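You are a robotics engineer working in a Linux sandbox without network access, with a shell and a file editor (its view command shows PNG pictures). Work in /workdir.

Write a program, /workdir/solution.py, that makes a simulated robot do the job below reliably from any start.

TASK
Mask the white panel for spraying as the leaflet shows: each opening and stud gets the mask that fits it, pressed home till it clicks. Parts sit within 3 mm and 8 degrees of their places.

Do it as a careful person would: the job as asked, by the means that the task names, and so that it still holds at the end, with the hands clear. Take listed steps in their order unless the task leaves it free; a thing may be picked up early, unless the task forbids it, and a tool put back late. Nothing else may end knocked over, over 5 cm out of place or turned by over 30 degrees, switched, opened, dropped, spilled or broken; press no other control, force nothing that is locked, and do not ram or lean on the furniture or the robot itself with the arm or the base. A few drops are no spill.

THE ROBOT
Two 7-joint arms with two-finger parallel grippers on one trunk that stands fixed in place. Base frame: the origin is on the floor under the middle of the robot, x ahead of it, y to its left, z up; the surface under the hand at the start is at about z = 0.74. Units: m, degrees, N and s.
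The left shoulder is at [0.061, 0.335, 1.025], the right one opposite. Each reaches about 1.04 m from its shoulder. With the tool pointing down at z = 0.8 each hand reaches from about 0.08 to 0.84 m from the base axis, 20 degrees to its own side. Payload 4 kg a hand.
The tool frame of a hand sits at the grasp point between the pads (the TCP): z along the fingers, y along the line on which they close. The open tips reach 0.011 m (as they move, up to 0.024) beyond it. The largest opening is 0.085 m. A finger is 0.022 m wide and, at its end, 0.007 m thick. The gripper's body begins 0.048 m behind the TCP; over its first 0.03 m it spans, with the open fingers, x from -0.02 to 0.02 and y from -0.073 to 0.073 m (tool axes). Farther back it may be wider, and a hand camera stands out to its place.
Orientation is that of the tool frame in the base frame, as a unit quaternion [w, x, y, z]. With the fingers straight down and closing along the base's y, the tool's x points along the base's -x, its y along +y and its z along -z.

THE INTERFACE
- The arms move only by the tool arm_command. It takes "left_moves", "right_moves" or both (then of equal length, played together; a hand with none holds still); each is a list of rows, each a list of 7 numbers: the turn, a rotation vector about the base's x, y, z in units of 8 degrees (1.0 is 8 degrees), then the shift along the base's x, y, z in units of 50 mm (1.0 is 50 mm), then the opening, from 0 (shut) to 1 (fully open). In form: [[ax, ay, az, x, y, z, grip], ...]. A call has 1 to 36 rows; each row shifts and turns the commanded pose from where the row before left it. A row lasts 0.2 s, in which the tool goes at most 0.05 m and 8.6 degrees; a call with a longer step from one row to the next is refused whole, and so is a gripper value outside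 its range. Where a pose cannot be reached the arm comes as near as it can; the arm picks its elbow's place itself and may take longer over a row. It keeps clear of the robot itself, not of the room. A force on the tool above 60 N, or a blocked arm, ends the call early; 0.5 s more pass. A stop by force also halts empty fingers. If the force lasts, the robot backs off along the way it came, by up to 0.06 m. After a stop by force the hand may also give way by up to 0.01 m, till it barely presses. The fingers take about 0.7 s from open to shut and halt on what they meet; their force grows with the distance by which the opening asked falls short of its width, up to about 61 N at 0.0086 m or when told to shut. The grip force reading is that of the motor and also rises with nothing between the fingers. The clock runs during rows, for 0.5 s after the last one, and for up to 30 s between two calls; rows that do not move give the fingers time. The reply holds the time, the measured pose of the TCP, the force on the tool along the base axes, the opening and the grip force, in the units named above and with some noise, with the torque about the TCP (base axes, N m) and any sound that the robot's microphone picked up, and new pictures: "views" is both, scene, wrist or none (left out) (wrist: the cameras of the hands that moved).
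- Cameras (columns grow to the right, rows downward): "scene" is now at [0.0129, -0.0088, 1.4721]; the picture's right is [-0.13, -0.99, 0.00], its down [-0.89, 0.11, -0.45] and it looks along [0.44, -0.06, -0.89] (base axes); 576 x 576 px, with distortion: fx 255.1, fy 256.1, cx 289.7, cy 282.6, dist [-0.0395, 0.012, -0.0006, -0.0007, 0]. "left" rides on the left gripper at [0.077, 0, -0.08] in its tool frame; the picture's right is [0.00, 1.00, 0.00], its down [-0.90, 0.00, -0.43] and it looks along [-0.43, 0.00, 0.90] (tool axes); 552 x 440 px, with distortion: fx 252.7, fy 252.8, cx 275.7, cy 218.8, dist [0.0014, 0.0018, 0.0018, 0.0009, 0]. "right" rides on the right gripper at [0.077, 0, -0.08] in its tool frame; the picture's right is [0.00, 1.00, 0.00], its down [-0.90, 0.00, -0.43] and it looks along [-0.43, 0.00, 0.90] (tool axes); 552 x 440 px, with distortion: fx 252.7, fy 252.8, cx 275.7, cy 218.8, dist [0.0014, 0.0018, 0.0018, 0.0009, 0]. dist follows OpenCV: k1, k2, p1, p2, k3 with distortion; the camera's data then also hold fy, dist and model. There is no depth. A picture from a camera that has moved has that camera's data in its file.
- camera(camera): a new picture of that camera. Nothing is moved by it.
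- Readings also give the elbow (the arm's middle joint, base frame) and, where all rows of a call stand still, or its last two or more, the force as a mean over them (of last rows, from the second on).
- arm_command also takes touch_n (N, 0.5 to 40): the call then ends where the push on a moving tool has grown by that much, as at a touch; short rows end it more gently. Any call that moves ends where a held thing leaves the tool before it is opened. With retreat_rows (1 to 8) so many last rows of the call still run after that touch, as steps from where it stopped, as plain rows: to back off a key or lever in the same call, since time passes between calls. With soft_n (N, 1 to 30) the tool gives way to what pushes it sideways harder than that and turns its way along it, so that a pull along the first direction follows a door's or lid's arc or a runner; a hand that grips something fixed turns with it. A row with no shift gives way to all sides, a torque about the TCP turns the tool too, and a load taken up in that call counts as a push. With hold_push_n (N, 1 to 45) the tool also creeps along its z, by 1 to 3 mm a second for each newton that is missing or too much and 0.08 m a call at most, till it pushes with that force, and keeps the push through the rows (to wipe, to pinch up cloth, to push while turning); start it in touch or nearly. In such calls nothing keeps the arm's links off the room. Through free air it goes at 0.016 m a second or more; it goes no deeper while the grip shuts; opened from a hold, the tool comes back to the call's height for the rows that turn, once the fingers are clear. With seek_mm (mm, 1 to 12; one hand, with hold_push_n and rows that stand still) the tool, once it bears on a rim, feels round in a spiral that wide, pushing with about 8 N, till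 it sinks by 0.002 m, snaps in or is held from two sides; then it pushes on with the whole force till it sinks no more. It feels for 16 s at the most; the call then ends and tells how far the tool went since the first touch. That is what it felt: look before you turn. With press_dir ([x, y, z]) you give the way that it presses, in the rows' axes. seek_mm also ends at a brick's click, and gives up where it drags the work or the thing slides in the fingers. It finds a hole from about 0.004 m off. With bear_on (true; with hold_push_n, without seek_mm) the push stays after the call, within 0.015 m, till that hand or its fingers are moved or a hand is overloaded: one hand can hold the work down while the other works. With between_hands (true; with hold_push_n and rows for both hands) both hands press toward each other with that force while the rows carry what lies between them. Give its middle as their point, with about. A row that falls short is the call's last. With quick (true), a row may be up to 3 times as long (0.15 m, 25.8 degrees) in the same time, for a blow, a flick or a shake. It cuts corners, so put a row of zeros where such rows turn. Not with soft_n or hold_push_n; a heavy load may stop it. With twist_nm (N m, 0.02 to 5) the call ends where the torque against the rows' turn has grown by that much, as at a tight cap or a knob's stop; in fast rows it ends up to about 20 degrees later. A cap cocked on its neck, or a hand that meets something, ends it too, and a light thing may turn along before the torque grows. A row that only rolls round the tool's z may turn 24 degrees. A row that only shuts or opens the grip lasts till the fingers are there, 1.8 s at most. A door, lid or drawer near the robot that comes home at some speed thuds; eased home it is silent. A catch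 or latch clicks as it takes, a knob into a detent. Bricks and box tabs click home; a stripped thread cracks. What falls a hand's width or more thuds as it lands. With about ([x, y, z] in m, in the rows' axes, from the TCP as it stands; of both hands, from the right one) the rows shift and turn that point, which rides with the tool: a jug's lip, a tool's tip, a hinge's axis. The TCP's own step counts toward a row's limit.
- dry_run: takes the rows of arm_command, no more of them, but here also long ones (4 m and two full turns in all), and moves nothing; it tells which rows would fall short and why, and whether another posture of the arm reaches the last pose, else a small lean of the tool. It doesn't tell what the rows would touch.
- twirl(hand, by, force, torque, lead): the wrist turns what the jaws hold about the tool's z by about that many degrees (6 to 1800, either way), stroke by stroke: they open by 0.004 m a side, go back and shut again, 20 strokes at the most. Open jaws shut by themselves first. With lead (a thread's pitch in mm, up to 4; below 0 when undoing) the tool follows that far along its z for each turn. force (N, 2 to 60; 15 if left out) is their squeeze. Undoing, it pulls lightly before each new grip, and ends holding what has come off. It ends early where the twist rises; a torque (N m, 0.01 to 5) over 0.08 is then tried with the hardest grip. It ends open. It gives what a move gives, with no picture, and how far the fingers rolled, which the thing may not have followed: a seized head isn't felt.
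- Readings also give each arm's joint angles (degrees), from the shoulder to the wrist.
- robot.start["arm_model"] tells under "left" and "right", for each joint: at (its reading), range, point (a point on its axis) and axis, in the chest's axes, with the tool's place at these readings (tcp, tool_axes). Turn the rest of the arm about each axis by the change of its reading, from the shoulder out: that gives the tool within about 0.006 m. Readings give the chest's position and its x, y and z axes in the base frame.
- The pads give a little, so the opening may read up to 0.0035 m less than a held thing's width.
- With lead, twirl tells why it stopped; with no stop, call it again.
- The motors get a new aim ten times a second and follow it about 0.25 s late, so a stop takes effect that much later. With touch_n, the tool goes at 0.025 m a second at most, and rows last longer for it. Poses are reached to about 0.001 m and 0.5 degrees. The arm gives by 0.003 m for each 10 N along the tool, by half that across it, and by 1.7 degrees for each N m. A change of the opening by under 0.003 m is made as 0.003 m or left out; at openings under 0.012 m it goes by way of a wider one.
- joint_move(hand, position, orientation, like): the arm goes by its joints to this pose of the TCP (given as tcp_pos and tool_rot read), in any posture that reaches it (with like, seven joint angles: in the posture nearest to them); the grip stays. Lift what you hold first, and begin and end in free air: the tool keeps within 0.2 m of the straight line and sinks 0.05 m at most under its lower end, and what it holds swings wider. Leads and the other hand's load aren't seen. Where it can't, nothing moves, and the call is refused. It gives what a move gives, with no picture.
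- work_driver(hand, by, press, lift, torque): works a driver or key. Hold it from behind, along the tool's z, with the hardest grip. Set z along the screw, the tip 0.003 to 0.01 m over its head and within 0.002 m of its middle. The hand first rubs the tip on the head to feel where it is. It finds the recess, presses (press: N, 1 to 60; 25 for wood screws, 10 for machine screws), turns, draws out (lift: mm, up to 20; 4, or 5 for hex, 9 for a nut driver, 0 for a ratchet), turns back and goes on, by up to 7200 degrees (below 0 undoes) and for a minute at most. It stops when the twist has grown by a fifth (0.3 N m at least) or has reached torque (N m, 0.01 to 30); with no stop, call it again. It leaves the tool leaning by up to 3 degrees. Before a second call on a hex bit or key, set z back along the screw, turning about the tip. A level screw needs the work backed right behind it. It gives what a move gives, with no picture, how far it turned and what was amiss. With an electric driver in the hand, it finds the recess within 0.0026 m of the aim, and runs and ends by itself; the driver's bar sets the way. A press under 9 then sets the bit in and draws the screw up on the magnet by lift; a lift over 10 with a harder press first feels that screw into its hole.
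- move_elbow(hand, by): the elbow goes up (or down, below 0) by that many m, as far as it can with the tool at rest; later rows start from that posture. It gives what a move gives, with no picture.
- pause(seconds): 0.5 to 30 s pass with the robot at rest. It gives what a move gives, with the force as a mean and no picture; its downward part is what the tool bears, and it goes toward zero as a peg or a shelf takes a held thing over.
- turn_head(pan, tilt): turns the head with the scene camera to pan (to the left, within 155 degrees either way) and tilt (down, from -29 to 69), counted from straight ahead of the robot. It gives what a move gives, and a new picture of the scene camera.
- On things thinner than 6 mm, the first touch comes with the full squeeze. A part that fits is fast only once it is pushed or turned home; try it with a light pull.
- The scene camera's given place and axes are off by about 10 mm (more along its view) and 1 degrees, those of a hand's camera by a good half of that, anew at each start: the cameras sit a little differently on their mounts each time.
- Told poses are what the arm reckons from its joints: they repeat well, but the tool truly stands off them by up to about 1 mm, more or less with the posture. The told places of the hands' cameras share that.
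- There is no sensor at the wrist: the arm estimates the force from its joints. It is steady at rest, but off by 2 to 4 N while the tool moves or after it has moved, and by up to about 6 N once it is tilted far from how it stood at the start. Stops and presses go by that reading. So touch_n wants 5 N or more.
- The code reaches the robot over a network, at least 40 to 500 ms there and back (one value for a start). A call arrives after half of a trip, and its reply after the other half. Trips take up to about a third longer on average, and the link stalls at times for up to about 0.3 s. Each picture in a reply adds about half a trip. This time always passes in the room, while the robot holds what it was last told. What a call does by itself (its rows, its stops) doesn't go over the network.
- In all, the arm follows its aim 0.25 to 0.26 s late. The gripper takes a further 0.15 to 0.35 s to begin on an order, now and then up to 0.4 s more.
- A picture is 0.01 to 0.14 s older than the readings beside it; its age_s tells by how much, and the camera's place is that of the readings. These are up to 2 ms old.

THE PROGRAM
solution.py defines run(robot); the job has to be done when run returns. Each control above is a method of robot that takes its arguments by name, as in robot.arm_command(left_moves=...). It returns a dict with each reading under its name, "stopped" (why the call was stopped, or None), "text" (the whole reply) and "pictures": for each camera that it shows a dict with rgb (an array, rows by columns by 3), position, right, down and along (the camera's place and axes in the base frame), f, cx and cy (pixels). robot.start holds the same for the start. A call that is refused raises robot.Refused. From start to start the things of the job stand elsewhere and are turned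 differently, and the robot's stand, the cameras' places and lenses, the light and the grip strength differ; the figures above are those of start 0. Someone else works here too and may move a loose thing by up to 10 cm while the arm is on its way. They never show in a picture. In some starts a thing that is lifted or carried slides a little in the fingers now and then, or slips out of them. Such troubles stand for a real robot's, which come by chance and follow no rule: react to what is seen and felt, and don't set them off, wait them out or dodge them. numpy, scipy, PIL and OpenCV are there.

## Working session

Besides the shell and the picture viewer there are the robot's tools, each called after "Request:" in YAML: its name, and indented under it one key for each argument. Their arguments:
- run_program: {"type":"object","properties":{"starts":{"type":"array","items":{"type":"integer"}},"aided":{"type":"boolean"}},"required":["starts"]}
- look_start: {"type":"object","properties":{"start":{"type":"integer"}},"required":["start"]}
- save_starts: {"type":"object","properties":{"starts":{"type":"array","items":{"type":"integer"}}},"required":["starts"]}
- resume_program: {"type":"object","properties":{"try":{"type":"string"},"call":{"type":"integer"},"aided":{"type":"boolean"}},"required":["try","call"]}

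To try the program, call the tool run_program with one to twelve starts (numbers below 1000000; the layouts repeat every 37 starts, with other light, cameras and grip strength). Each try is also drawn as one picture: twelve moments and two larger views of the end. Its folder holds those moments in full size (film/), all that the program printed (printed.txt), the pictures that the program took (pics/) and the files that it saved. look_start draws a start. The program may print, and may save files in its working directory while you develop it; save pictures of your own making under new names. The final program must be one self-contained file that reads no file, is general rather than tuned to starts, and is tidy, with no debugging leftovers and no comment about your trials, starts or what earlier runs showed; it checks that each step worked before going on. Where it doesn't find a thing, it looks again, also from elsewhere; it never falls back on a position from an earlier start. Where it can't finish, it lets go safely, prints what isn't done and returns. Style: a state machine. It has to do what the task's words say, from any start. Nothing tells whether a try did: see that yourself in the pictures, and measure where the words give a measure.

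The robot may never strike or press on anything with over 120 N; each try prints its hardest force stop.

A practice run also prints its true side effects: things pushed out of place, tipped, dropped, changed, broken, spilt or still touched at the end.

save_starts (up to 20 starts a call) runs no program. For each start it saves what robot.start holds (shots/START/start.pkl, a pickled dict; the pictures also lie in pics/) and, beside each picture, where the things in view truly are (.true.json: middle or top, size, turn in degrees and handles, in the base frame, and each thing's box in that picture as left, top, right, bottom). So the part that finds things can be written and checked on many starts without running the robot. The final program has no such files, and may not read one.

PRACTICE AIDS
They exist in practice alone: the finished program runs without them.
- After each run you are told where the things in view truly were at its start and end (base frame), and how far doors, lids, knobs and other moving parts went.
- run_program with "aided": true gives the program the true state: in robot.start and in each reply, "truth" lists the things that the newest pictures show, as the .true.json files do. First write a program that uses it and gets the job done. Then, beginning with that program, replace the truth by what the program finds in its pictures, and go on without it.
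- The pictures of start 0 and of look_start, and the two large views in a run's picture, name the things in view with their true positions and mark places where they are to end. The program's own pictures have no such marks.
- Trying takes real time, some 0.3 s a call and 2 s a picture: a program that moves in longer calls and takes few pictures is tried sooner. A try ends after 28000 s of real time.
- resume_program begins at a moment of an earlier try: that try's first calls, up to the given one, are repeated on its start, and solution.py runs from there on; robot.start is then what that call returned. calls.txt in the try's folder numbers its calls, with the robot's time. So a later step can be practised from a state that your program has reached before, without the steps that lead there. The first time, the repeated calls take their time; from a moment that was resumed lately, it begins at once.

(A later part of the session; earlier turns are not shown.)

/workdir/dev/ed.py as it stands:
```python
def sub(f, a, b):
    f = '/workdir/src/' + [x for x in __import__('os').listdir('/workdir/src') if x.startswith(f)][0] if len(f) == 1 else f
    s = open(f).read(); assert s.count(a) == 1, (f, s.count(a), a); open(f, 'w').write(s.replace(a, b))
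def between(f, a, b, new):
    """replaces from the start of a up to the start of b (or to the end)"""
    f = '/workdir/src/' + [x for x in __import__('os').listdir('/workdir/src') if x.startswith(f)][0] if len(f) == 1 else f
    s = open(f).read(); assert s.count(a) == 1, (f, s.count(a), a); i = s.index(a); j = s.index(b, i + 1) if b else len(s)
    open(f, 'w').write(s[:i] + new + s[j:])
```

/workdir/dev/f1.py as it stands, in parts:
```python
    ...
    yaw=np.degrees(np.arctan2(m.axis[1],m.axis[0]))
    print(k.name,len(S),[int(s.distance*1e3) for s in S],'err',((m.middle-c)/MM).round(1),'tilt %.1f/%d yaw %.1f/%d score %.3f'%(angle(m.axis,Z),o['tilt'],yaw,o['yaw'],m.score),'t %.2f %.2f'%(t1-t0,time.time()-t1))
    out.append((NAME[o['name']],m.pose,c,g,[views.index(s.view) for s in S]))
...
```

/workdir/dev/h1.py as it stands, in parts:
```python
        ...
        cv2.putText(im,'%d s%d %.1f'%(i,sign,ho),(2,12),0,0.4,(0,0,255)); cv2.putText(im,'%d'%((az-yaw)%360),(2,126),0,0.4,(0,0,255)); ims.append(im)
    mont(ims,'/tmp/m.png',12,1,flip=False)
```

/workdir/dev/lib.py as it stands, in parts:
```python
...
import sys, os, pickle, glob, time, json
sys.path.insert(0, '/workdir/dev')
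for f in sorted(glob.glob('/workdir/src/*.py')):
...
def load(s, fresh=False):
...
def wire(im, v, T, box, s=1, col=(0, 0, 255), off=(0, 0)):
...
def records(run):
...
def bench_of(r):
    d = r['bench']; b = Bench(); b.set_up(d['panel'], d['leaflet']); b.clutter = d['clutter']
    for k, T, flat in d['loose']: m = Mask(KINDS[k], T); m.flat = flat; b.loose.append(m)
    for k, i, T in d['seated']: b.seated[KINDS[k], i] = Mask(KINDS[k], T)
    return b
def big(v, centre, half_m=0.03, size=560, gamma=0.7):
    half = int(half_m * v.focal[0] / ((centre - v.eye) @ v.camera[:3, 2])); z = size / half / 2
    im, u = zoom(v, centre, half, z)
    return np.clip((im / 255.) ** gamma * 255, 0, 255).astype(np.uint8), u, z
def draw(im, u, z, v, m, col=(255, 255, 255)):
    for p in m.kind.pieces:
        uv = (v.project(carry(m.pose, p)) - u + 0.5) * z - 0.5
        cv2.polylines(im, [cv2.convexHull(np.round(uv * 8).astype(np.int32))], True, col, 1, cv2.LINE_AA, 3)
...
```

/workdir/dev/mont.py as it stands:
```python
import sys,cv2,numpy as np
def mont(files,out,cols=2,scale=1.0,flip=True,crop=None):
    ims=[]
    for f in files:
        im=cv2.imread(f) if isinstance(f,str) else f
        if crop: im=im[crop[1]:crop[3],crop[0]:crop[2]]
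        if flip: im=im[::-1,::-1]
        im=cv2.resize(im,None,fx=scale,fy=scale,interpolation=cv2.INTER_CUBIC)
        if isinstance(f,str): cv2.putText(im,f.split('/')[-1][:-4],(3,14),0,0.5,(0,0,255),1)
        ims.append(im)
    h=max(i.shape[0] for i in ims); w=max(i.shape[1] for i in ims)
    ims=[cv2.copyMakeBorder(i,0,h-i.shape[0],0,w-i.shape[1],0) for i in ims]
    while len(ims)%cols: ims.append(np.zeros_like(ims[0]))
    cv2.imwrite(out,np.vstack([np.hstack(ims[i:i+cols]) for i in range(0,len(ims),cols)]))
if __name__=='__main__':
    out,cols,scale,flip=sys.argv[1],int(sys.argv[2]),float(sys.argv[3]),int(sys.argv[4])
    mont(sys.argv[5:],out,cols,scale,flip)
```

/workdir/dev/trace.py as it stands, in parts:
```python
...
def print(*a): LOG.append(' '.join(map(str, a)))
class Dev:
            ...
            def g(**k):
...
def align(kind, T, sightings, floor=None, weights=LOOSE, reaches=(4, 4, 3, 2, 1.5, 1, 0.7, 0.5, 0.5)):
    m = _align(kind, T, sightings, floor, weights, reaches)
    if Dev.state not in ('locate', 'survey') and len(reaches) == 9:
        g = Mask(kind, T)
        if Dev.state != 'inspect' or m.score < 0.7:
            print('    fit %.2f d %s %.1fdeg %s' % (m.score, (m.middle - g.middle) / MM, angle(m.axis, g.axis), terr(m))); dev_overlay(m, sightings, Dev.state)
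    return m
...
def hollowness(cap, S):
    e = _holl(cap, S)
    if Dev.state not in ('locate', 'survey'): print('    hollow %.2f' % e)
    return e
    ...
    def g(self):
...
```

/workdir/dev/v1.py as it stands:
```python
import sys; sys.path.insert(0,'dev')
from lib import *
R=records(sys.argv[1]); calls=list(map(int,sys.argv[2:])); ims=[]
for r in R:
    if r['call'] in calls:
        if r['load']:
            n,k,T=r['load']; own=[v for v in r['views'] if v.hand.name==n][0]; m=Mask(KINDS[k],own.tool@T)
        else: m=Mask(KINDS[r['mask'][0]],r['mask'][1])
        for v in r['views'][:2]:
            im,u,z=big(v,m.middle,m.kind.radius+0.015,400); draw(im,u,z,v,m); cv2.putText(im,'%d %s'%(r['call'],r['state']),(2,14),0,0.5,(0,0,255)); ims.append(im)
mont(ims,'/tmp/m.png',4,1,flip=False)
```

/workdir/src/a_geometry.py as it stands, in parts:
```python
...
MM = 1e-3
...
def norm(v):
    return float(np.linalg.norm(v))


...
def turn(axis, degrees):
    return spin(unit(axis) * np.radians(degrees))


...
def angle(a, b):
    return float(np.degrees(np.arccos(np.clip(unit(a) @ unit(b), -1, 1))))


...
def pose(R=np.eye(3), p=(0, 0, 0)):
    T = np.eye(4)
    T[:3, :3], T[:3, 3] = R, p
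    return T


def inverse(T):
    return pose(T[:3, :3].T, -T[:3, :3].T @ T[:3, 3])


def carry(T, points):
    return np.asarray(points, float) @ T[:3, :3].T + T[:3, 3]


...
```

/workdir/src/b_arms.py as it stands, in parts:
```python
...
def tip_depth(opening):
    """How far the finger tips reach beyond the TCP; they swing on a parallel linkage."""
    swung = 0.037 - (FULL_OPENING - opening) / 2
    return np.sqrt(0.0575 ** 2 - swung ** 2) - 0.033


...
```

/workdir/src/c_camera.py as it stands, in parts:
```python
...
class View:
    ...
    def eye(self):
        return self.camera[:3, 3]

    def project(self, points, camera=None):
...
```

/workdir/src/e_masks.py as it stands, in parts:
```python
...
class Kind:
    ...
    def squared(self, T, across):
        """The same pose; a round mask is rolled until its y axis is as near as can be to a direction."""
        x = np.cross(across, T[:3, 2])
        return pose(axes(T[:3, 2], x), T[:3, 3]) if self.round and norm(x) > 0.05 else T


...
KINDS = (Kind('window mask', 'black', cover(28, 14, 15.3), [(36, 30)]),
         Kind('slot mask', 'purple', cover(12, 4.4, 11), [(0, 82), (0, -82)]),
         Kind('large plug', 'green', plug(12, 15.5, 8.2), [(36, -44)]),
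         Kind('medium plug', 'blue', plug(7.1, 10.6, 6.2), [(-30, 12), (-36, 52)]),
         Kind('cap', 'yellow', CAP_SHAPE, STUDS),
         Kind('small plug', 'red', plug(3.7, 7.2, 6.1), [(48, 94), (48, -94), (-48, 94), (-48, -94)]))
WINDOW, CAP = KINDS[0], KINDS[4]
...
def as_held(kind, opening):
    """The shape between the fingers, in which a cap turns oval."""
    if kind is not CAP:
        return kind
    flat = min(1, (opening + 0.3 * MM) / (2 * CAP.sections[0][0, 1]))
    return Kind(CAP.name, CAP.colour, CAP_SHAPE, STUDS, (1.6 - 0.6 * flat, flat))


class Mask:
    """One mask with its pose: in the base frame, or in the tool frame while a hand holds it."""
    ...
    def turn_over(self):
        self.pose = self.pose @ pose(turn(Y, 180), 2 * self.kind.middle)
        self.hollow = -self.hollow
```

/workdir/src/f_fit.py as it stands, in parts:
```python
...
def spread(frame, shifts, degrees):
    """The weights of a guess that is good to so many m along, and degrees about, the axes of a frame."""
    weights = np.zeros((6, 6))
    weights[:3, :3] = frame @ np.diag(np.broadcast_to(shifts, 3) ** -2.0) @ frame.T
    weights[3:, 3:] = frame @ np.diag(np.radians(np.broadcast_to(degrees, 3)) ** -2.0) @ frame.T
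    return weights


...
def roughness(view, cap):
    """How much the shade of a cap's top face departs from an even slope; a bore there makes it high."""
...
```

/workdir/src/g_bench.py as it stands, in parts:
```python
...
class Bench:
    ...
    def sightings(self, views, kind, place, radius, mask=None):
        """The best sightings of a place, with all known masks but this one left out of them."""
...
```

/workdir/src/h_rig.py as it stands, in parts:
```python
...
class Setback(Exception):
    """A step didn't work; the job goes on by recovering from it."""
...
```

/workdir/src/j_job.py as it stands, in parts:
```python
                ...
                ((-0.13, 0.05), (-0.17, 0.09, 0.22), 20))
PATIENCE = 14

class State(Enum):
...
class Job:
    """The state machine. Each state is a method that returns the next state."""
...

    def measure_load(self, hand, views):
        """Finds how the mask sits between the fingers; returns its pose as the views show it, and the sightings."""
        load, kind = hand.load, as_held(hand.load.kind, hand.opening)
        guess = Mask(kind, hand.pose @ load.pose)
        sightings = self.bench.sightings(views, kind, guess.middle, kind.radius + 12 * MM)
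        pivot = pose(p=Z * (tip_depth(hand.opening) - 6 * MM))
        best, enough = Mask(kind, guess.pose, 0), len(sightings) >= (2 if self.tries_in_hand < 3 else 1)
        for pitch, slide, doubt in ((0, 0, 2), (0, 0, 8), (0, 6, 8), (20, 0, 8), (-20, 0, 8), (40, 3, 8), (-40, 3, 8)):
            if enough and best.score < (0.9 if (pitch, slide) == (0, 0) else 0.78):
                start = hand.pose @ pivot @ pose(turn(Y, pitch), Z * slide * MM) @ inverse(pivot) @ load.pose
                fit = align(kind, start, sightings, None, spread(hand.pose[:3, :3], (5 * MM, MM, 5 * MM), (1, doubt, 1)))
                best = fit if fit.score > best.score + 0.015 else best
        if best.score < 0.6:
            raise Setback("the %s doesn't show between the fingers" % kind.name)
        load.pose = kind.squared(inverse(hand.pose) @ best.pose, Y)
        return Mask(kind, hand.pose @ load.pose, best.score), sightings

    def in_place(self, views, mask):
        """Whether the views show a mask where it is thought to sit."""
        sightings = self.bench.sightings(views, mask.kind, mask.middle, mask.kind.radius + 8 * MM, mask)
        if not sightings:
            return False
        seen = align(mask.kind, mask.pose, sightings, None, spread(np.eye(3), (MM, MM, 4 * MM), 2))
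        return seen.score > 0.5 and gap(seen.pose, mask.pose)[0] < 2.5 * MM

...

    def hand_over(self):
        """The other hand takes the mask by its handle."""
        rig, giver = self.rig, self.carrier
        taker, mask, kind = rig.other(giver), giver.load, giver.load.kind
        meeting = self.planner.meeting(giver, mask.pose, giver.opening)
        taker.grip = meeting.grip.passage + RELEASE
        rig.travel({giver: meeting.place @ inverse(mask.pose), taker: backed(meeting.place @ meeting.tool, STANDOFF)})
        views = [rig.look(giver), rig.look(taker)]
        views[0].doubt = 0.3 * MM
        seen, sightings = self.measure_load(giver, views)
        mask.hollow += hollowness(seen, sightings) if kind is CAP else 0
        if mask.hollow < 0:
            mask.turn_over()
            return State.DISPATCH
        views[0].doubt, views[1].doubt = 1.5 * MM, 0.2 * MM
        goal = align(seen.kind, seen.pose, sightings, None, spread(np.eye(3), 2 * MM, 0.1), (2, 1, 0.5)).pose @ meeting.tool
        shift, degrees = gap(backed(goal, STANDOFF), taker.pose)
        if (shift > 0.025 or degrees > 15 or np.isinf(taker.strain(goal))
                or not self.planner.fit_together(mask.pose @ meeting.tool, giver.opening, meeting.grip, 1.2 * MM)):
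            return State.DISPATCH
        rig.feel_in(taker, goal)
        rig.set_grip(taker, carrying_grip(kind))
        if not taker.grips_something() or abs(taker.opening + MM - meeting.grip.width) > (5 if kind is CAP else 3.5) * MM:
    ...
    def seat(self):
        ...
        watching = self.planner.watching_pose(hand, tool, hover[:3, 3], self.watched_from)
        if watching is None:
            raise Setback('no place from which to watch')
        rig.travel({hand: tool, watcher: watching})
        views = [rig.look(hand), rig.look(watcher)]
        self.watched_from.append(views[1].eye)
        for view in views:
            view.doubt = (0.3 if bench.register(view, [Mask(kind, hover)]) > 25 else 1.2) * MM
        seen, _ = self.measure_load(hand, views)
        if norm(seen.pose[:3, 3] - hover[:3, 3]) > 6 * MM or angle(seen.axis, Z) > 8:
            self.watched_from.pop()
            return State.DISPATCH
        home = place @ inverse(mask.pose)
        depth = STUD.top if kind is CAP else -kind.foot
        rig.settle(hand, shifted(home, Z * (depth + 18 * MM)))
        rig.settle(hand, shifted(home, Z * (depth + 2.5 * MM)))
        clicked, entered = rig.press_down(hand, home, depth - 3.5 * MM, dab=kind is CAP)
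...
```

```bash
cd /workdir; sed -i 's/^PATIENCE = 14/PATIENCE = 20/' src/j_job.py; awk '/PICK yellow/{p=1} /PICK red/{p=0} p' runs/022_start6/log.txt | grep -v "reg \|fit " | cut -c1-130; echo; awk '/PICK yellow/{p=1} /PICK red/{p=0} p' runs/022_start1/log.txt | grep -v "reg \|fit " | cut -c1-130; python3 dev/v1.py 022_start6 211 218 226 228 324 331
```

```text
[210 405s] PICK yellow [-169 -229    7] tilt 90 right cost 1.5 lean 0 pitch 90 w 13 gap 4.0 hollow 0.36
    hollow 0.59
[218 422s] HAND_OVER right open 9.2 pitch 90
    hollow -1.50
[221 428s] SET_DOWN right open 9.2 pitch 82
[226 446s] PICK yellow [-130  -70    7] tilt 90 right cost 1.3 lean 0 pitch 90 w 13 gap 4.0 hollow 0.55
    hollow -1.84
[228 448s] PICK yellow [-127  -68    7] tilt 90 right cost 1.3 lean 0 pitch 90 w 13 gap 4.0 hollow 1.29
    hollow 1.05
[236 465s] HAND_OVER right open 10.4 pitch 90
    hollow 1.00
[246 480s] SEAT left open 9.7 pitch 0
    press 8:7.0[0.2,-0.3] -1(1,1) o12.5 | 22:0.7[-0.1,-0.0] 23(0,3) o12.5* | 3:0.7[0.0,-0.1] 4(2,-0) o12.5*
[262 506s] PICK yellow [-128  -17    7] tilt 90 left cost 2.1 lean 0 pitch 90 w 13 gap 2.5 hollow 0.52
    hollow 2.28
[270 522s] HAND_OVER left open 9.2 pitch 90
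    hollow 0.63
[280 537s] SEAT right open 10.4 pitch 0
    press 8:1.4[0.8,0.2] 9(-1,-1) o12.5 | 22:1.1[0.8,0.2] 23(-3,-2) o12.5 | 34:-8.5[0.6,-0.2] 33(-1,-1) o12.5* | 3:-8.5[0.8,-0.2] 
[296 571s] PICK yellow [  81 -293    7] tilt 90 right cost 0.8 lean 0 pitch 90 w 24 gap 4.0 MOVE hollow 0.51
    hollow 1.00
[304 590s] SET_DOWN right open 17.2 pitch 90
[309 603s] PICK yellow [-130  -40    7] tilt 90 left cost 1.3 lean 0 pitch 90 w 13 gap 4.0 hollow 1.51
    hollow 1.18
[315 614s] HAND_OVER left open 9.2 pitch 90
    hollow 0.00
[319 624s] SET_DOWN left open 9.7 pitch 49
    stopped: stopped in row 6 (left hand): the force on the tool changed by as much as was asked; the commanded pose now lies on t
[323 638s] PICK yellow [-130  -41    7] tilt 90 left cost 1.3 lean 0 pitch 90 w 13 gap 4.0 hollow 2.69
    hollow 1.38
[331 652s] HAND_OVER left open 9.2 pitch 90
    hollow -1.45
[334 656s] HAND_OVER left open 9.2 pitch 90
    hollow -1.43
[344 668s] SEAT right open 9.7 pitch 0
    press 8:1.8[0.7,0.4] 8(-1,-0) o12.5 | 22:0.4[0.9,0.0] 22(-1,-2) o12.5* | 3:0.4[1.1,0.0] 3(2,-0) o12.5*

[217 474s] PICK yellow [-155 -105    7] tilt 90 right cost 1.3 lean 0 pitch 90 w 13 gap 4.0 hollow 0.89
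    hollow 1.40
[225 491s] HAND_OVER right open 9.6 pitch 90
    hollow 1.00
[235 510s] SEAT left open 9.6 pitch 0
    press 8:12.8[0.4,-0.6] 10(-3,2) o12.3 | 8:1.2[-0.4,0.8] 3(4,-1) o12.3 | 22:-0.5[0.2,1.5] 24(2,2) o12.3* | 3:-0.5[0.2,1.3] 5(4,
[255 544s] PICK yellow [-96   1   7] tilt 90 left cost 3.1 lean 0 pitch 90 w 13 gap 2.5 hollow 1.04
    hollow 0.86
[264 563s] HAND_OVER left open 9.6 pitch 90
    hollow -1.50
[274 583s] SEAT right open 9.6 pitch 0
    press 8:1.8[0.7,0.3] 8(-0,-1) o12.3 | 22:0.2[0.4,-0.2] 22(-3,-3) o12.3* | 3:-0.0[0.5,-0.0] 4(-1,-2) o12.3*
[289 612s] PICK yellow [-132 -291    8] tilt 90 right cost 0.7 lean 0 pitch 90 w 26 gap 4.0 MOVE hollow 0.33
    JOINT_MOVE left
    hollow 0.99
[299 640s] SET_DOWN right open 18.9 pitch 90
[303 650s] PICK yellow [-120    0    8] tilt 90 left cost 1.3 lean 0 pitch 90 w 13 gap 4.0 hollow 1.32
    hollow 0.45
[309 664s] HAND_OVER left open 9.3 pitch 90
    hollow 0.68
[312 668s] HAND_OVER left open 9.3 pitch 90
    hollow 0.00
[322 682s] SEAT right open 9.6 pitch 0
    press 8:1.6[0.9,-0.2] 9(-1,0) o12.3 | 22:0.4[0.7,-0.6] 25(-4,-1) o12.3* | 3:0.4[0.9,-0.5] 4(-1,1) o12.3*
```

```bash
cd /workdir; cat > /tmp/h.py <<'EOF'
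import sys; sys.path.insert(0,'dev')
from lib import *
ims = []
for run in ('022_start6', '022_start1', '022_start5', '022_start11', '022_start12', '019_start7', '019_start14'):
    for r in records(run):
        if r['state'] == 'hand_over' and r['load'][1] == 4 and len(r['views']) >= 2:
            b = bench_of(r); n, k, T = r['load']; vs = r['views'][:2]; vs[0].doubt = 0.3 * MM; vs[1].doubt = 1.5 * MM
            op = 2 * vs[0].grippers[0][1][0, 0, 1] if False else 0.0096
            kind = as_held(CAP, op); g = Mask(kind, vs[0].tool @ T)
            S = b.sightings(vs, kind, g.middle, kind.radius + 12 * MM)
            m = align(kind, g.pose, S, None, spread(vs[0].tool[:3, :3], (5 * MM, MM, 5 * MM), (1, 2, 1)))
            m = Mask(kind, vs[0].tool @ kind.squared(inverse(vs[0].tool) @ m.pose, Y))
            for s in S:
                if s.view is vs[1]:
                    w = align(CAP, m.pose, [s], None, spread(np.eye(3), 3 * MM, (0.1, 0.1, 3)), (2, 1, 0.5, 0.5))
                    im, u, z = big(s.view, m.middle, 0.018, 200, 1)
                    facing = CAP.squared(w.pose, np.cross(w.axis, s.view.eye - w.middle)); a = np.linspace(0, 6.28, 20)
                    uv = (s.view.project(carry(facing, np.column_stack([np.cos(a) * 3.5 * MM, np.sin(a) * 4.2 * MM, a * 0 + CAP.top]))) - u + 0.5) * z - 0.5
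                    cv2.polylines(im, [np.round(uv * 8).astype(np.int32)], True, (255, 0, 0), 1, cv2.LINE_AA, 3)
                    cv2.putText(im, '%s %d r%.3f' % (run[9:], r['call'], roughness(s.view, w)), (2, 12), 0, 0.45, (0, 0, 255)); cv2.putText(im, '%.2f %.2f' % (hollowness(m, [s]), hollowness(m, [x for x in S if x is not s])), (2, 190), 0, 0.45, (0, 0, 255)); ims.append(cv2.resize(im, (200, 200)))
mont(ims, '/tmp/m.png', 8, 1, flip=False)
EOF
python3 /tmp/h.py
```

```text
(no output)
```

View /tmp/m.png

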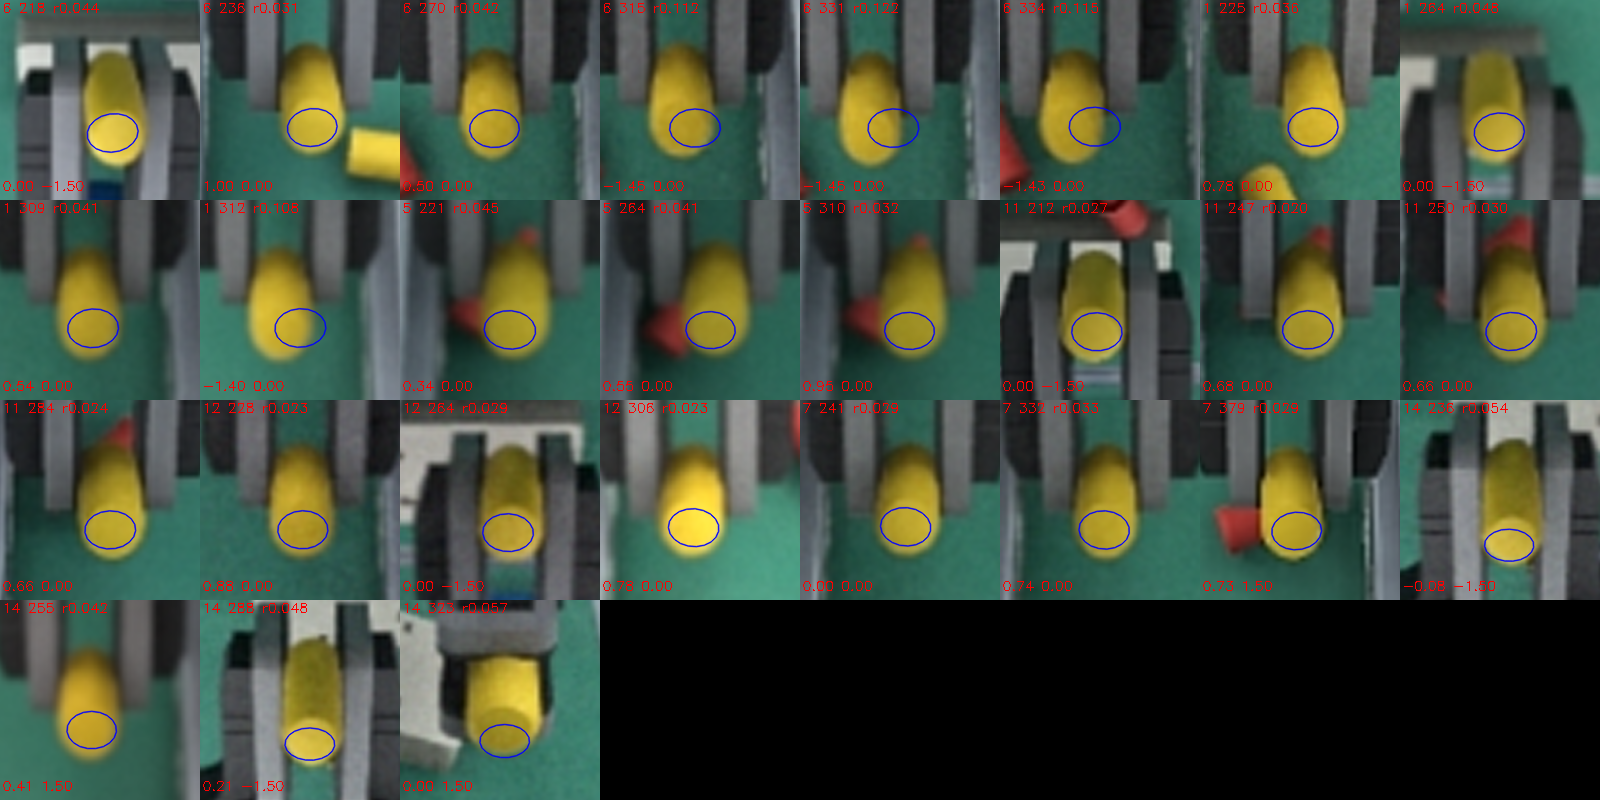

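```bash
cd /workdir; cat > /tmp/e.py <<'EOF'
import sys; sys.path.insert(0, '/workdir/dev')
from ed import *
sub('j', '''        mask.hollow += hollowness(seen, sightings) if kind is CAP else 0
        if mask.hollow < 0:
            mask.turn_over()
            return State.DISPATCH
''', '')
EOF
python3 /tmp/e.py; sed -n '/^\[315 /,/^\[319/p;/^\[331 /,/^\[344/p' runs/022_start6/log.txt | cut -c1-130;  sed -n '/^\[309 /,/^\[322/p' runs/022_start1/log.txt | cut -c1-130; cat > /tmp/h.py <<'EOF'
import sys; sys.path.insert(0,'dev')
from lib import *
ims = []
for run, calls in (('022_start6', (270, 315, 331, 334)), ('022_start1', (309, 312))):
    J = {c: r for c, s, r in pickle.load(open(f'runs/{run}/joints.pkl', 'rb'))}
    for r in records(run):
        if r['call'] in calls:
            n, k, T = r['load']; vs = r['views'][:2]; m = Mask(as_held(CAP, 0.0094), vs[0].tool @ T)
            c = max(c for c in J if c <= r['call'] + 2); print(run, r['call'], J[c]['left_joint angles'], J[c]['right_joint angles'], np.round(J[c]['left_contact_force']), np.round(J[c]['right_contact_force']))
            for v in vs:
                im, u, z = big(v, m.middle, 0.04, 400); draw(im, u, z, v, m)
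                for G, boxes in v.grippers:
                    for b in boxes[:2]: wire(im, v, G, b, z, (0, 0, 255), u)
                cv2.putText(im, '%d' % r['call'], (2, 14), 0, 0.5, (0, 0, 255)); ims.append(cv2.resize(im, (400, 400)))
mont(ims, '/tmp/m.png', 4, 1, flip=False)
EOF
python3 /tmp/h.py
```

```text
[315 614s] HAND_OVER left open 9.2 pitch 90
    fit 0.71 d [ 2.2  1.6 -1.6] 0.9deg terr [ 1.8  1.2 -0.9] 0
    fit 0.70 d [ 2.4  2.1 -2. ] 2.9deg terr [ 2.   1.7 -1.3] -3
    fit 0.70 d [1.2 3.7 3.6] 5.5deg terr [ 0.8 -0.9  0.1] 6
    fit 0.68 d [0.9 1.5 4.5] 9.2deg terr [ 0.5 -1.4  0.7] 11
    fit 0.72 d [-0.  -2.6 -3. ] 11.8deg terr [-0.4  0.8  1.2] -8
    fit 0.68 d [ 1.3  1.5 14.3] 5.1deg terr [ 1.  -4.3  3.3] 35
    fit 0.72 d [ 0.1 -4.4 -5. ] 1.2deg terr [-0.3  1.7 -1.1] -41
    hollow 0.00
[319 624s] SET_DOWN left open 9.7 pitch 49
[331 652s] HAND_OVER left open 9.2 pitch 90
    fit 0.62 d [ 2.6  3.2 -1.7] 0.2deg terr [ 3.8  2.7 -1.5] 1
    fit 0.62 d [ 2.7  2.8 -2.1] 7.7deg terr [ 3.9  2.2 -1.9] -7
    fit 0.61 d [2.7 6.7 2. ] 7.8deg terr [ 3.9  1.9 -2. ] -7
    fit 0.60 d [2.5 6.3 3.7] 5.8deg terr [ 3.7  3.2 -0.5] 15
    fit 0.43 d [ 3.  -0.6 -5.8] 1.2deg terr [ 4.1  2.7 -2.4] -18
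    fit 0.41 d [-0.8  5.6  2.5] 0.7deg terr [ 0.4 -0.6 -8.9] 40
    fit 0.31 d [ 3.2 -2.2 -5.6] 8.7deg terr [ 4.3  3.9 -2.4] -30
    hollow -1.45
[334 656s] HAND_OVER left open 9.2 pitch 90
    fit 0.65 d [ 0.2 -0.3 -0.2] 0.2deg terr [ 4.1  2.5 -1.9] 1
    fit 0.63 d [ 0.3 -0.5 -0.8] 8.2deg terr [ 4.2  2.3 -2.5] -7
    fit 0.63 d [0.3 3.4 3.3] 8.4deg terr [ 4.2  2.  -2.6] -7
    fit 0.63 d [0.1 1.7 4.3] 4.2deg terr [ 4.   2.3 -0.6] 17
    fit 0.48 d [ 0.5 -3.2 -3.4] 2.1deg terr [ 4.4  2.8 -2.8] -17
    fit 0.52 d [-0.2 -2.2 12.7] 3.9deg terr [ 3.6 -4.7  1.8] 37
    fit 0.65 d [ 0.5 -5.  -1.7] 2.8deg terr [ 4.4  2.7 -2.2] -36
    hollow -1.43
[344 668s] SEAT right open 9.7 pitch 0
[309 664s] HAND_OVER left open 9.3 pitch 90
    fit 0.76 d [ 0.6  2.9 -1.4] 0.3deg terr [ 0.3  3.2 -0.3] 0
    fit 0.76 d [ 0.6  2.6 -1.9] 6.0deg terr [ 0.4  3.  -0.7] -6
    fit 0.76 d [0.6 6.6 2.3] 6.1deg terr [ 0.4  2.7 -0.7] -6
    fit 0.67 d [ 1.  -1.7  6.8] 14.6deg terr [ 0.7 -3.8  3.3] 35
    fit 0.70 d [-0.2 -4.2  3. ] 8.6deg terr [-0.5  0.1  7.6] -11
    fit 0.67 d [ 1.   1.2 14.1] 3.4deg terr [ 0.7 -3.8  3.4] 37
    fit 0.72 d [-0.3 -6.3  1.4] 2.9deg terr [-0.6  0.6  5.8] -37
    hollow 0.68
[312 668s] HAND_OVER left open 9.3 pitch 90
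    fit 0.74 d [ 1.5 -0.1 -0.4] 0.3deg terr [ 1.8  3.2 -1.1] 1
    fit 0.75 d [ 1.5 -0.5 -0.8] 6.3deg terr [ 1.8  2.8 -1.4] -5
    fit 0.75 d [1.5 3.3 3.4] 6.1deg terr [ 1.8  2.4 -1.5] -5
    fit 0.70 d [1.5 2.4 4.5] 5.0deg terr [1.8 3.6 0.3] 16
    fit 0.73 d [ 1.6 -3.2 -3.6] 7.9deg terr [ 1.9  3.3 -1.6] -11
    fit 0.64 d [ 1.2 -2.3 13.3] 3.0deg terr [ 1.5 -4.   2.9] 38
    fit 0.75 d [ 1.7 -5.3 -2.2] 1.5deg terr [ 2.   3.  -0.9] -37
    hollow 0.00
[322 682s] SEAT right open 9.6 pitch 0
022_start6 270 [16.6, 40.6, 5.8, 110.2, -75.0, 50.0, -40.6] [23.2, 34.0, 25.4, 110.9, -70.7, 65.1, 137.0] [ 0.  3. -2.] [ 0. -0. -2.]
022_start6 315 [-2.3, 43.3, -21.9, 109.8, -61.5, 33.4, -48.4] [-18.6, 38.0, -35.1, 109.5, -41.6, 37.3, 114.7] [-1.  1. -1.] [ 0.  0. -2.]
022_start6 331 [-9.7, 46.1, -33.6, 110.2, -50.8, 26.2, -57.1] [-19.0, 38.2, -35.8, 109.4, -40.7, 37.0, 113.4] [-1.  1. -1.] [ 0. -1.  0.]
022_start6 334 [-8.9, 45.6, -33.2, 110.0, -50.4, 27.1, -58.0] [-19.2, 38.1, -35.7, 109.2, -40.3, 37.7, 113.5] [-1.  2. -1.] [ 1. -0.  0.]
022_start1 309 [-10.6, 50.6, -35.0, 99.8, -37.3, 30.9, -69.4] [0.2, 37.2, -7.3, 100.4, -54.5, 52.2, 122.6] [ 2. -1. -2.] [ 1.  1. -2.]
022_start1 312 [-9.3, 49.7, -34.0, 99.5, -37.0, 31.2, -70.8] [-0.4, 37.5, -7.4, 100.1, -54.4, 53.0, 123.2] [ 2. -2. -2.] [ 1.  1. -2.]
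```

View /tmp/m.png

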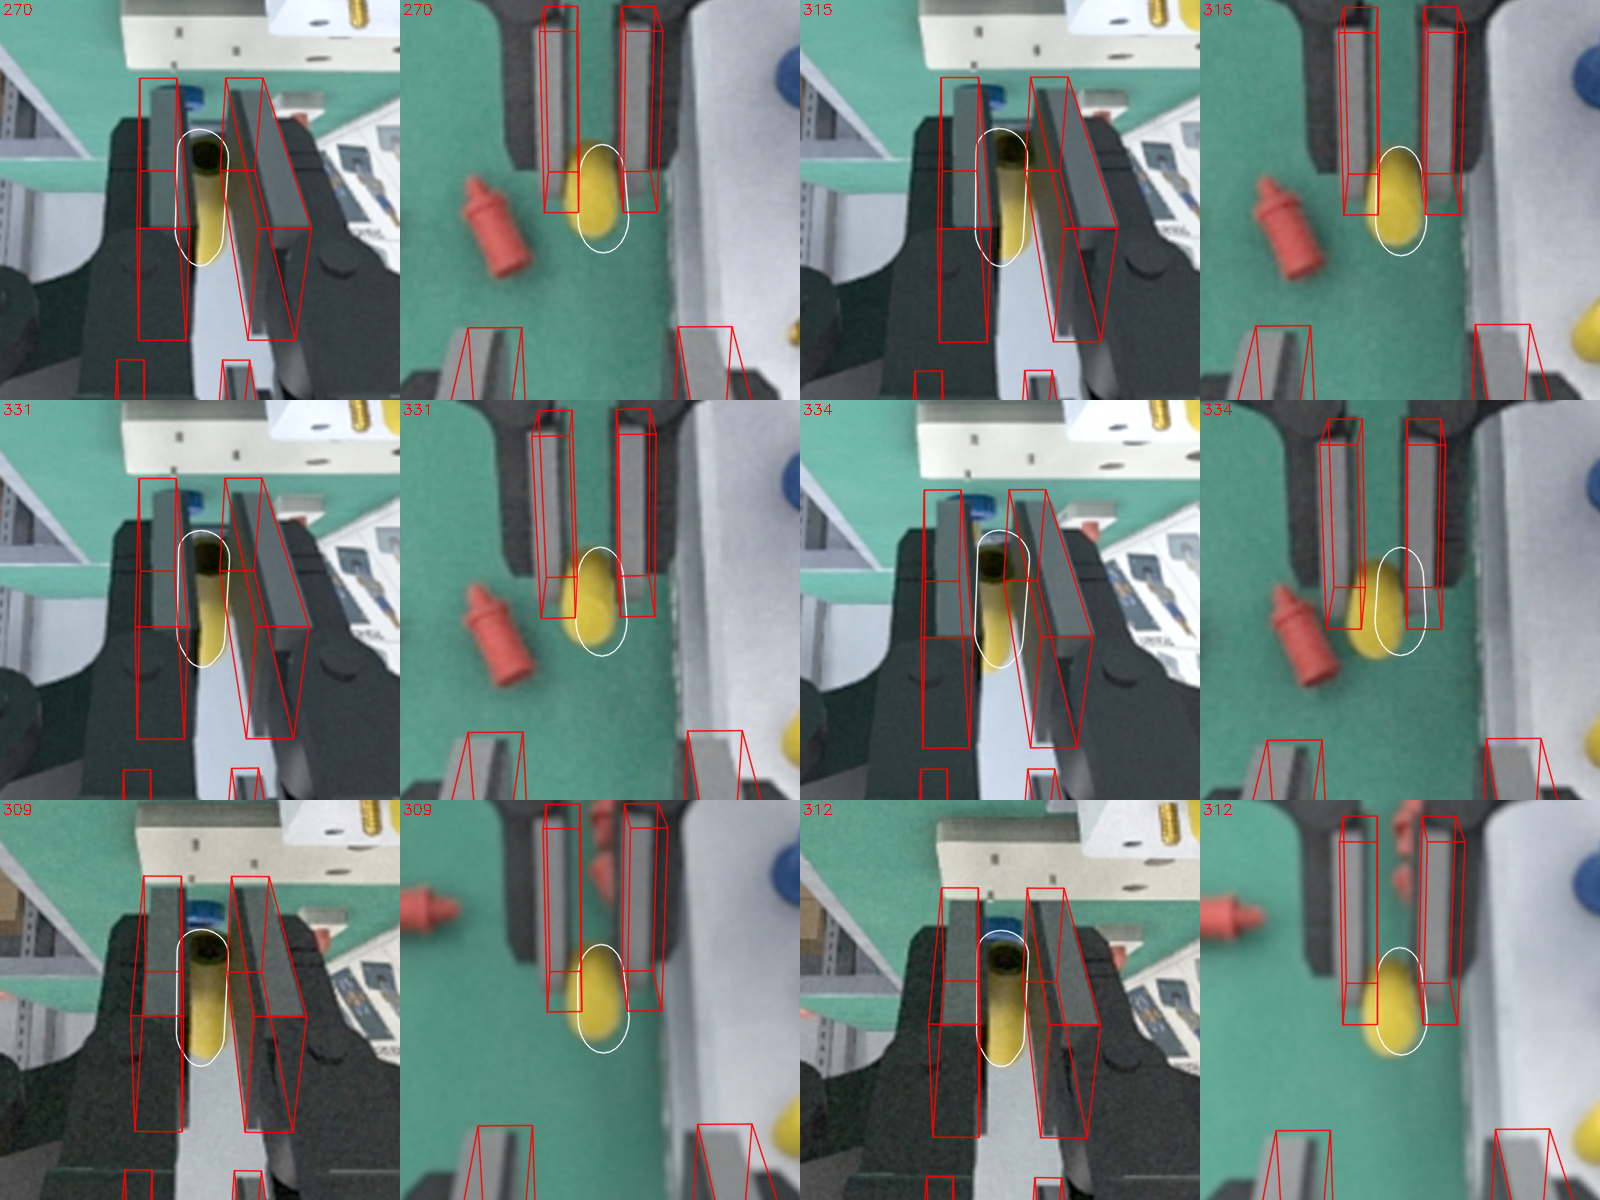

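```bash
cd /workdir; cat > /tmp/e.py <<'EOF'
import sys; sys.path.insert(0, '/workdir/dev')
from ed import *
between('j', "    def measure_load(self", "    def in_place(self", '''    def measure_load(self, hand, views, sideways):
        """Finds how the mask sits between the fingers; returns its pose as the views show it, and the sightings.

        It may have slid or swung on the pads, but along the closing line it is good to sideways.
        """
        load, kind = hand.load, as_held(hand.load.kind, hand.opening)
        guess = Mask(kind, hand.pose @ load.pose)
        sightings = self.bench.sightings(views, kind, guess.middle, kind.radius + 12 * MM)
        pivot = pose(p=Z * (tip_depth(hand.opening) - 6 * MM))
        best, enough = Mask(kind, guess.pose, 0), len(sightings) >= (2 if self.tries_in_hand < 3 else 1)
        for pitch, slide, doubt in ((0, 0, 2), (0, 0, 8), (0, 6, 8), (20, 0, 8), (-20, 0, 8), (40, 3, 8), (-40, 3, 8)):
            if enough and best.score < (0.9 if (pitch, slide) == (0, 0) else 0.78):
                start = hand.pose @ pivot @ pose(turn(Y, pitch), Z * slide * MM) @ inverse(pivot) @ load.pose
                weights = spread(hand.pose[:3, :3], (5 * MM, sideways, 5 * MM), (1, doubt, 1))
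                fit = align(kind, start, sightings, None, weights)
                if fit.score > best.score + 0.015 + angle(fit.axis, guess.axis) / 500:
                    best = fit
        if best.score < 0.6:
            raise Setback("the %s doesn't show between the fingers" % kind.name)
        load.pose = kind.squared(inverse(hand.pose) @ best.pose, Y)
        return Mask(kind, hand.pose @ load.pose, best.score), sightings

''')
sub('j', "self.measure_load(giver, views)", "self.measure_load(giver, views, 0.1 * MM)")
sub('j', "self.measure_load(hand, views)", "self.measure_load(hand, views, MM)")
EOF
python3 /tmp/e.py; cat > dev/ho.py <<'EOF'
"""replays the hand-over measurements of runs"""
import sys; sys.path.insert(0,'dev')
from lib import *
np.set_printoptions(precision=1)
NAME = {'window mask': 0, 'slot mask': 1, 'large masking plug': 2, 'medium masking plug': 3, 'masking cap': 4, 'small masking plug': 5}
out = {}
for run in sys.argv[1:]:
    J = {c: r for c, s, r in pickle.load(open(f'runs/{run}/joints.pkl', 'rb'))}
    for r in records(run):
        if r['state'] == 'hand_over' and len(r['views']) >= 2:
            n, k, T = r['load']; vs = r['views'][:2]; job = Job.__new__(Job); job.bench = bench_of(r); job.tries_in_hand = 1
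            h = vs[0].hand; h.opening = J[max(c for c in J if c <= r['call'])][n + '_opening']; row = []
            if abs(T[1, 3]) > 0.0015: continue
            for side, d0, d1 in ((MM, 0.3, 1.5), (0.1 * MM, 0.3, 1.5), (0.1 * MM, 0.7, 2)):
                h.load = Mask(KINDS[k], T.copy()); vs[0].doubt, vs[1].doubt = d0 * MM, d1 * MM
                try: seen, S = job.measure_load(h, vs, side)
                except Setback: row.append((0, 0, 0, 0)); continue
                vs[0].doubt, vs[1].doubt = 1.5 * MM, 0.2 * MM
                g = align(seen.kind, seen.pose, S, None, spread(np.eye(3), 2 * MM, 0.1), (2, 1, 0.5))
                row.append((seen.score, (h.load.middle - Mask(KINDS[k], T).middle)[1] / MM, norm((h.load.middle - Mask(KINDS[k], T).middle)[::2]) / MM, angle(h.load.axis, T[:3, 2]), *((g.middle - seen.middle) / MM)))
            out.setdefault(k, []).append(row)
            if any(x[0] < 0.75 or x[3] > 8 for x in row): print(run, r['call'], k, *[np.array(x) * ([100] + [1] * (len(x) - 1)) for x in row])
for k, rows in out.items():
    a = np.array([r for r in rows if all(len(x) == 7 for x in r)]); print(KINDS[k].name, len(a)); print(np.sqrt((a ** 2).mean(0)) * [100, 1, 1, 1, 1, 1, 1])
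EOF
grep -n "doubt" src/c_camera.py; python3 dev/ho.py 022_start6 022_start1 022_start5 022_start11 022_start12 022_start4 019_start7 019_start14
```

```text
27:        self.local, self.doubt = np.eye(4), 1.2 * MM
022_start6 270 4 [71.   0.2  2.9  0.3 -1.3  0.1 -0.1] [71.3  0.   2.9  0.3 -1.4  0.2 -0.2] [71.1  0.   2.8  0.3 -1.4  0.2 -0. ]
022_start6 315 4 [70.7  2.6  2.6  0.8 -0.2 -0.  -0.1] [70.2  0.   0.9  0.3 -0.8 -0.2 -0.1] [70.4  0.   1.8  0.4 -0.7 -0.3  0.2]
022_start6 331 4 [64.9  2.8  3.6  0.2 -0.3 -0.1  0.1] [67.7  0.   2.   0.2 -1.3  0.1 -0.2] [63.7  0.1  3.6  0.2 -0.8 -0.4  0.3]
022_start1 312 4 [74.8  1.6  0.4  0.2 -0.1 -0.1  0. ] [74.6  0.   0.1  0.4 -1.5 -0.  -0.3] [74.7  0.   0.5  0.1 -1.4  0.   0. ]
022_start5 221 4 [76.3 -2.7  1.7  0.4 -1.9 -0.3  0.1] [71.5 -0.   1.5  0.2  0.4  0.1  0.2] [75.  -0.1  2.5  0.4  0.3 -1.1 -0. ]
022_start5 442 5 [80.6 -2.3  1.7  0.3 -2.1 -0.5  0.1] [73.7 -0.1  1.7  1.  -1.2 -0.7  0. ] [79.8 -0.   2.4  0.4 -0.9 -1.7 -0. ]
022_start11 388 5 [82.5  1.8  0.7  0.3 -2.8 -0.  -0.1] [73.2  0.   0.9  0.3 -1.4 -0.1 -0. ] [82.3  0.   0.7  0.3 -1.4 -0.  -0.1]
022_start12 490 5 [81.3  2.1  1.   0.9  2.  -0.2 -0.1] [73.   0.   1.4  1.2  0.2  0.1 -0.2] [80.2  0.   0.7  1.1  0.2 -0.6 -0. ]
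019_start14 158 3 [72.7  0.8  1.2  2.   0.8 -0.6  1.1] [72.4  0.   0.7  2.   0.1 -0.2  1.2] [72.6  0.   2.5  1.5  0.3 -1.2  1.4]
019_start14 255 4 [72.2  0.2  1.3  0.4 -1.5  0.2  0. ] [72.5  0.   1.3  0.5 -1.4  0.2  0.1] [72.1  0.   1.3  0.4 -1.4  0.2 -0. ]
slot mask 17
[[88.9  1.1  2.3  1.3  0.6  1.1  1.3]
 [88.4  0.1  2.1  1.2  0.7  1.1  1.3]
 [88.9  0.   2.6  1.   0.7  1.1  1.3]]
medium plug 16
[[81.9  0.9  2.3  1.3  1.1  0.7  0.8]
 [81.1  0.1  2.4  1.2  0.8  0.8  0.8]
 [81.9  0.   2.8  1.1  0.8  0.9  0.8]]
cap 26
[[81.5  1.2  2.2  0.5  1.1  0.1  0.2]
 [81.2  0.   2.   0.6  1.   0.2  0.3]
 [81.5  0.   2.1  0.4  0.9  0.3  0.4]]
small plug 30
[[83.5  1.2  1.6  1.1  1.6  0.5  0.3]
 [81.8  0.1  1.8  1.2  1.3  0.7  0.4]
 [83.6  0.   1.9  1.1  1.   1.   0.3]]
```

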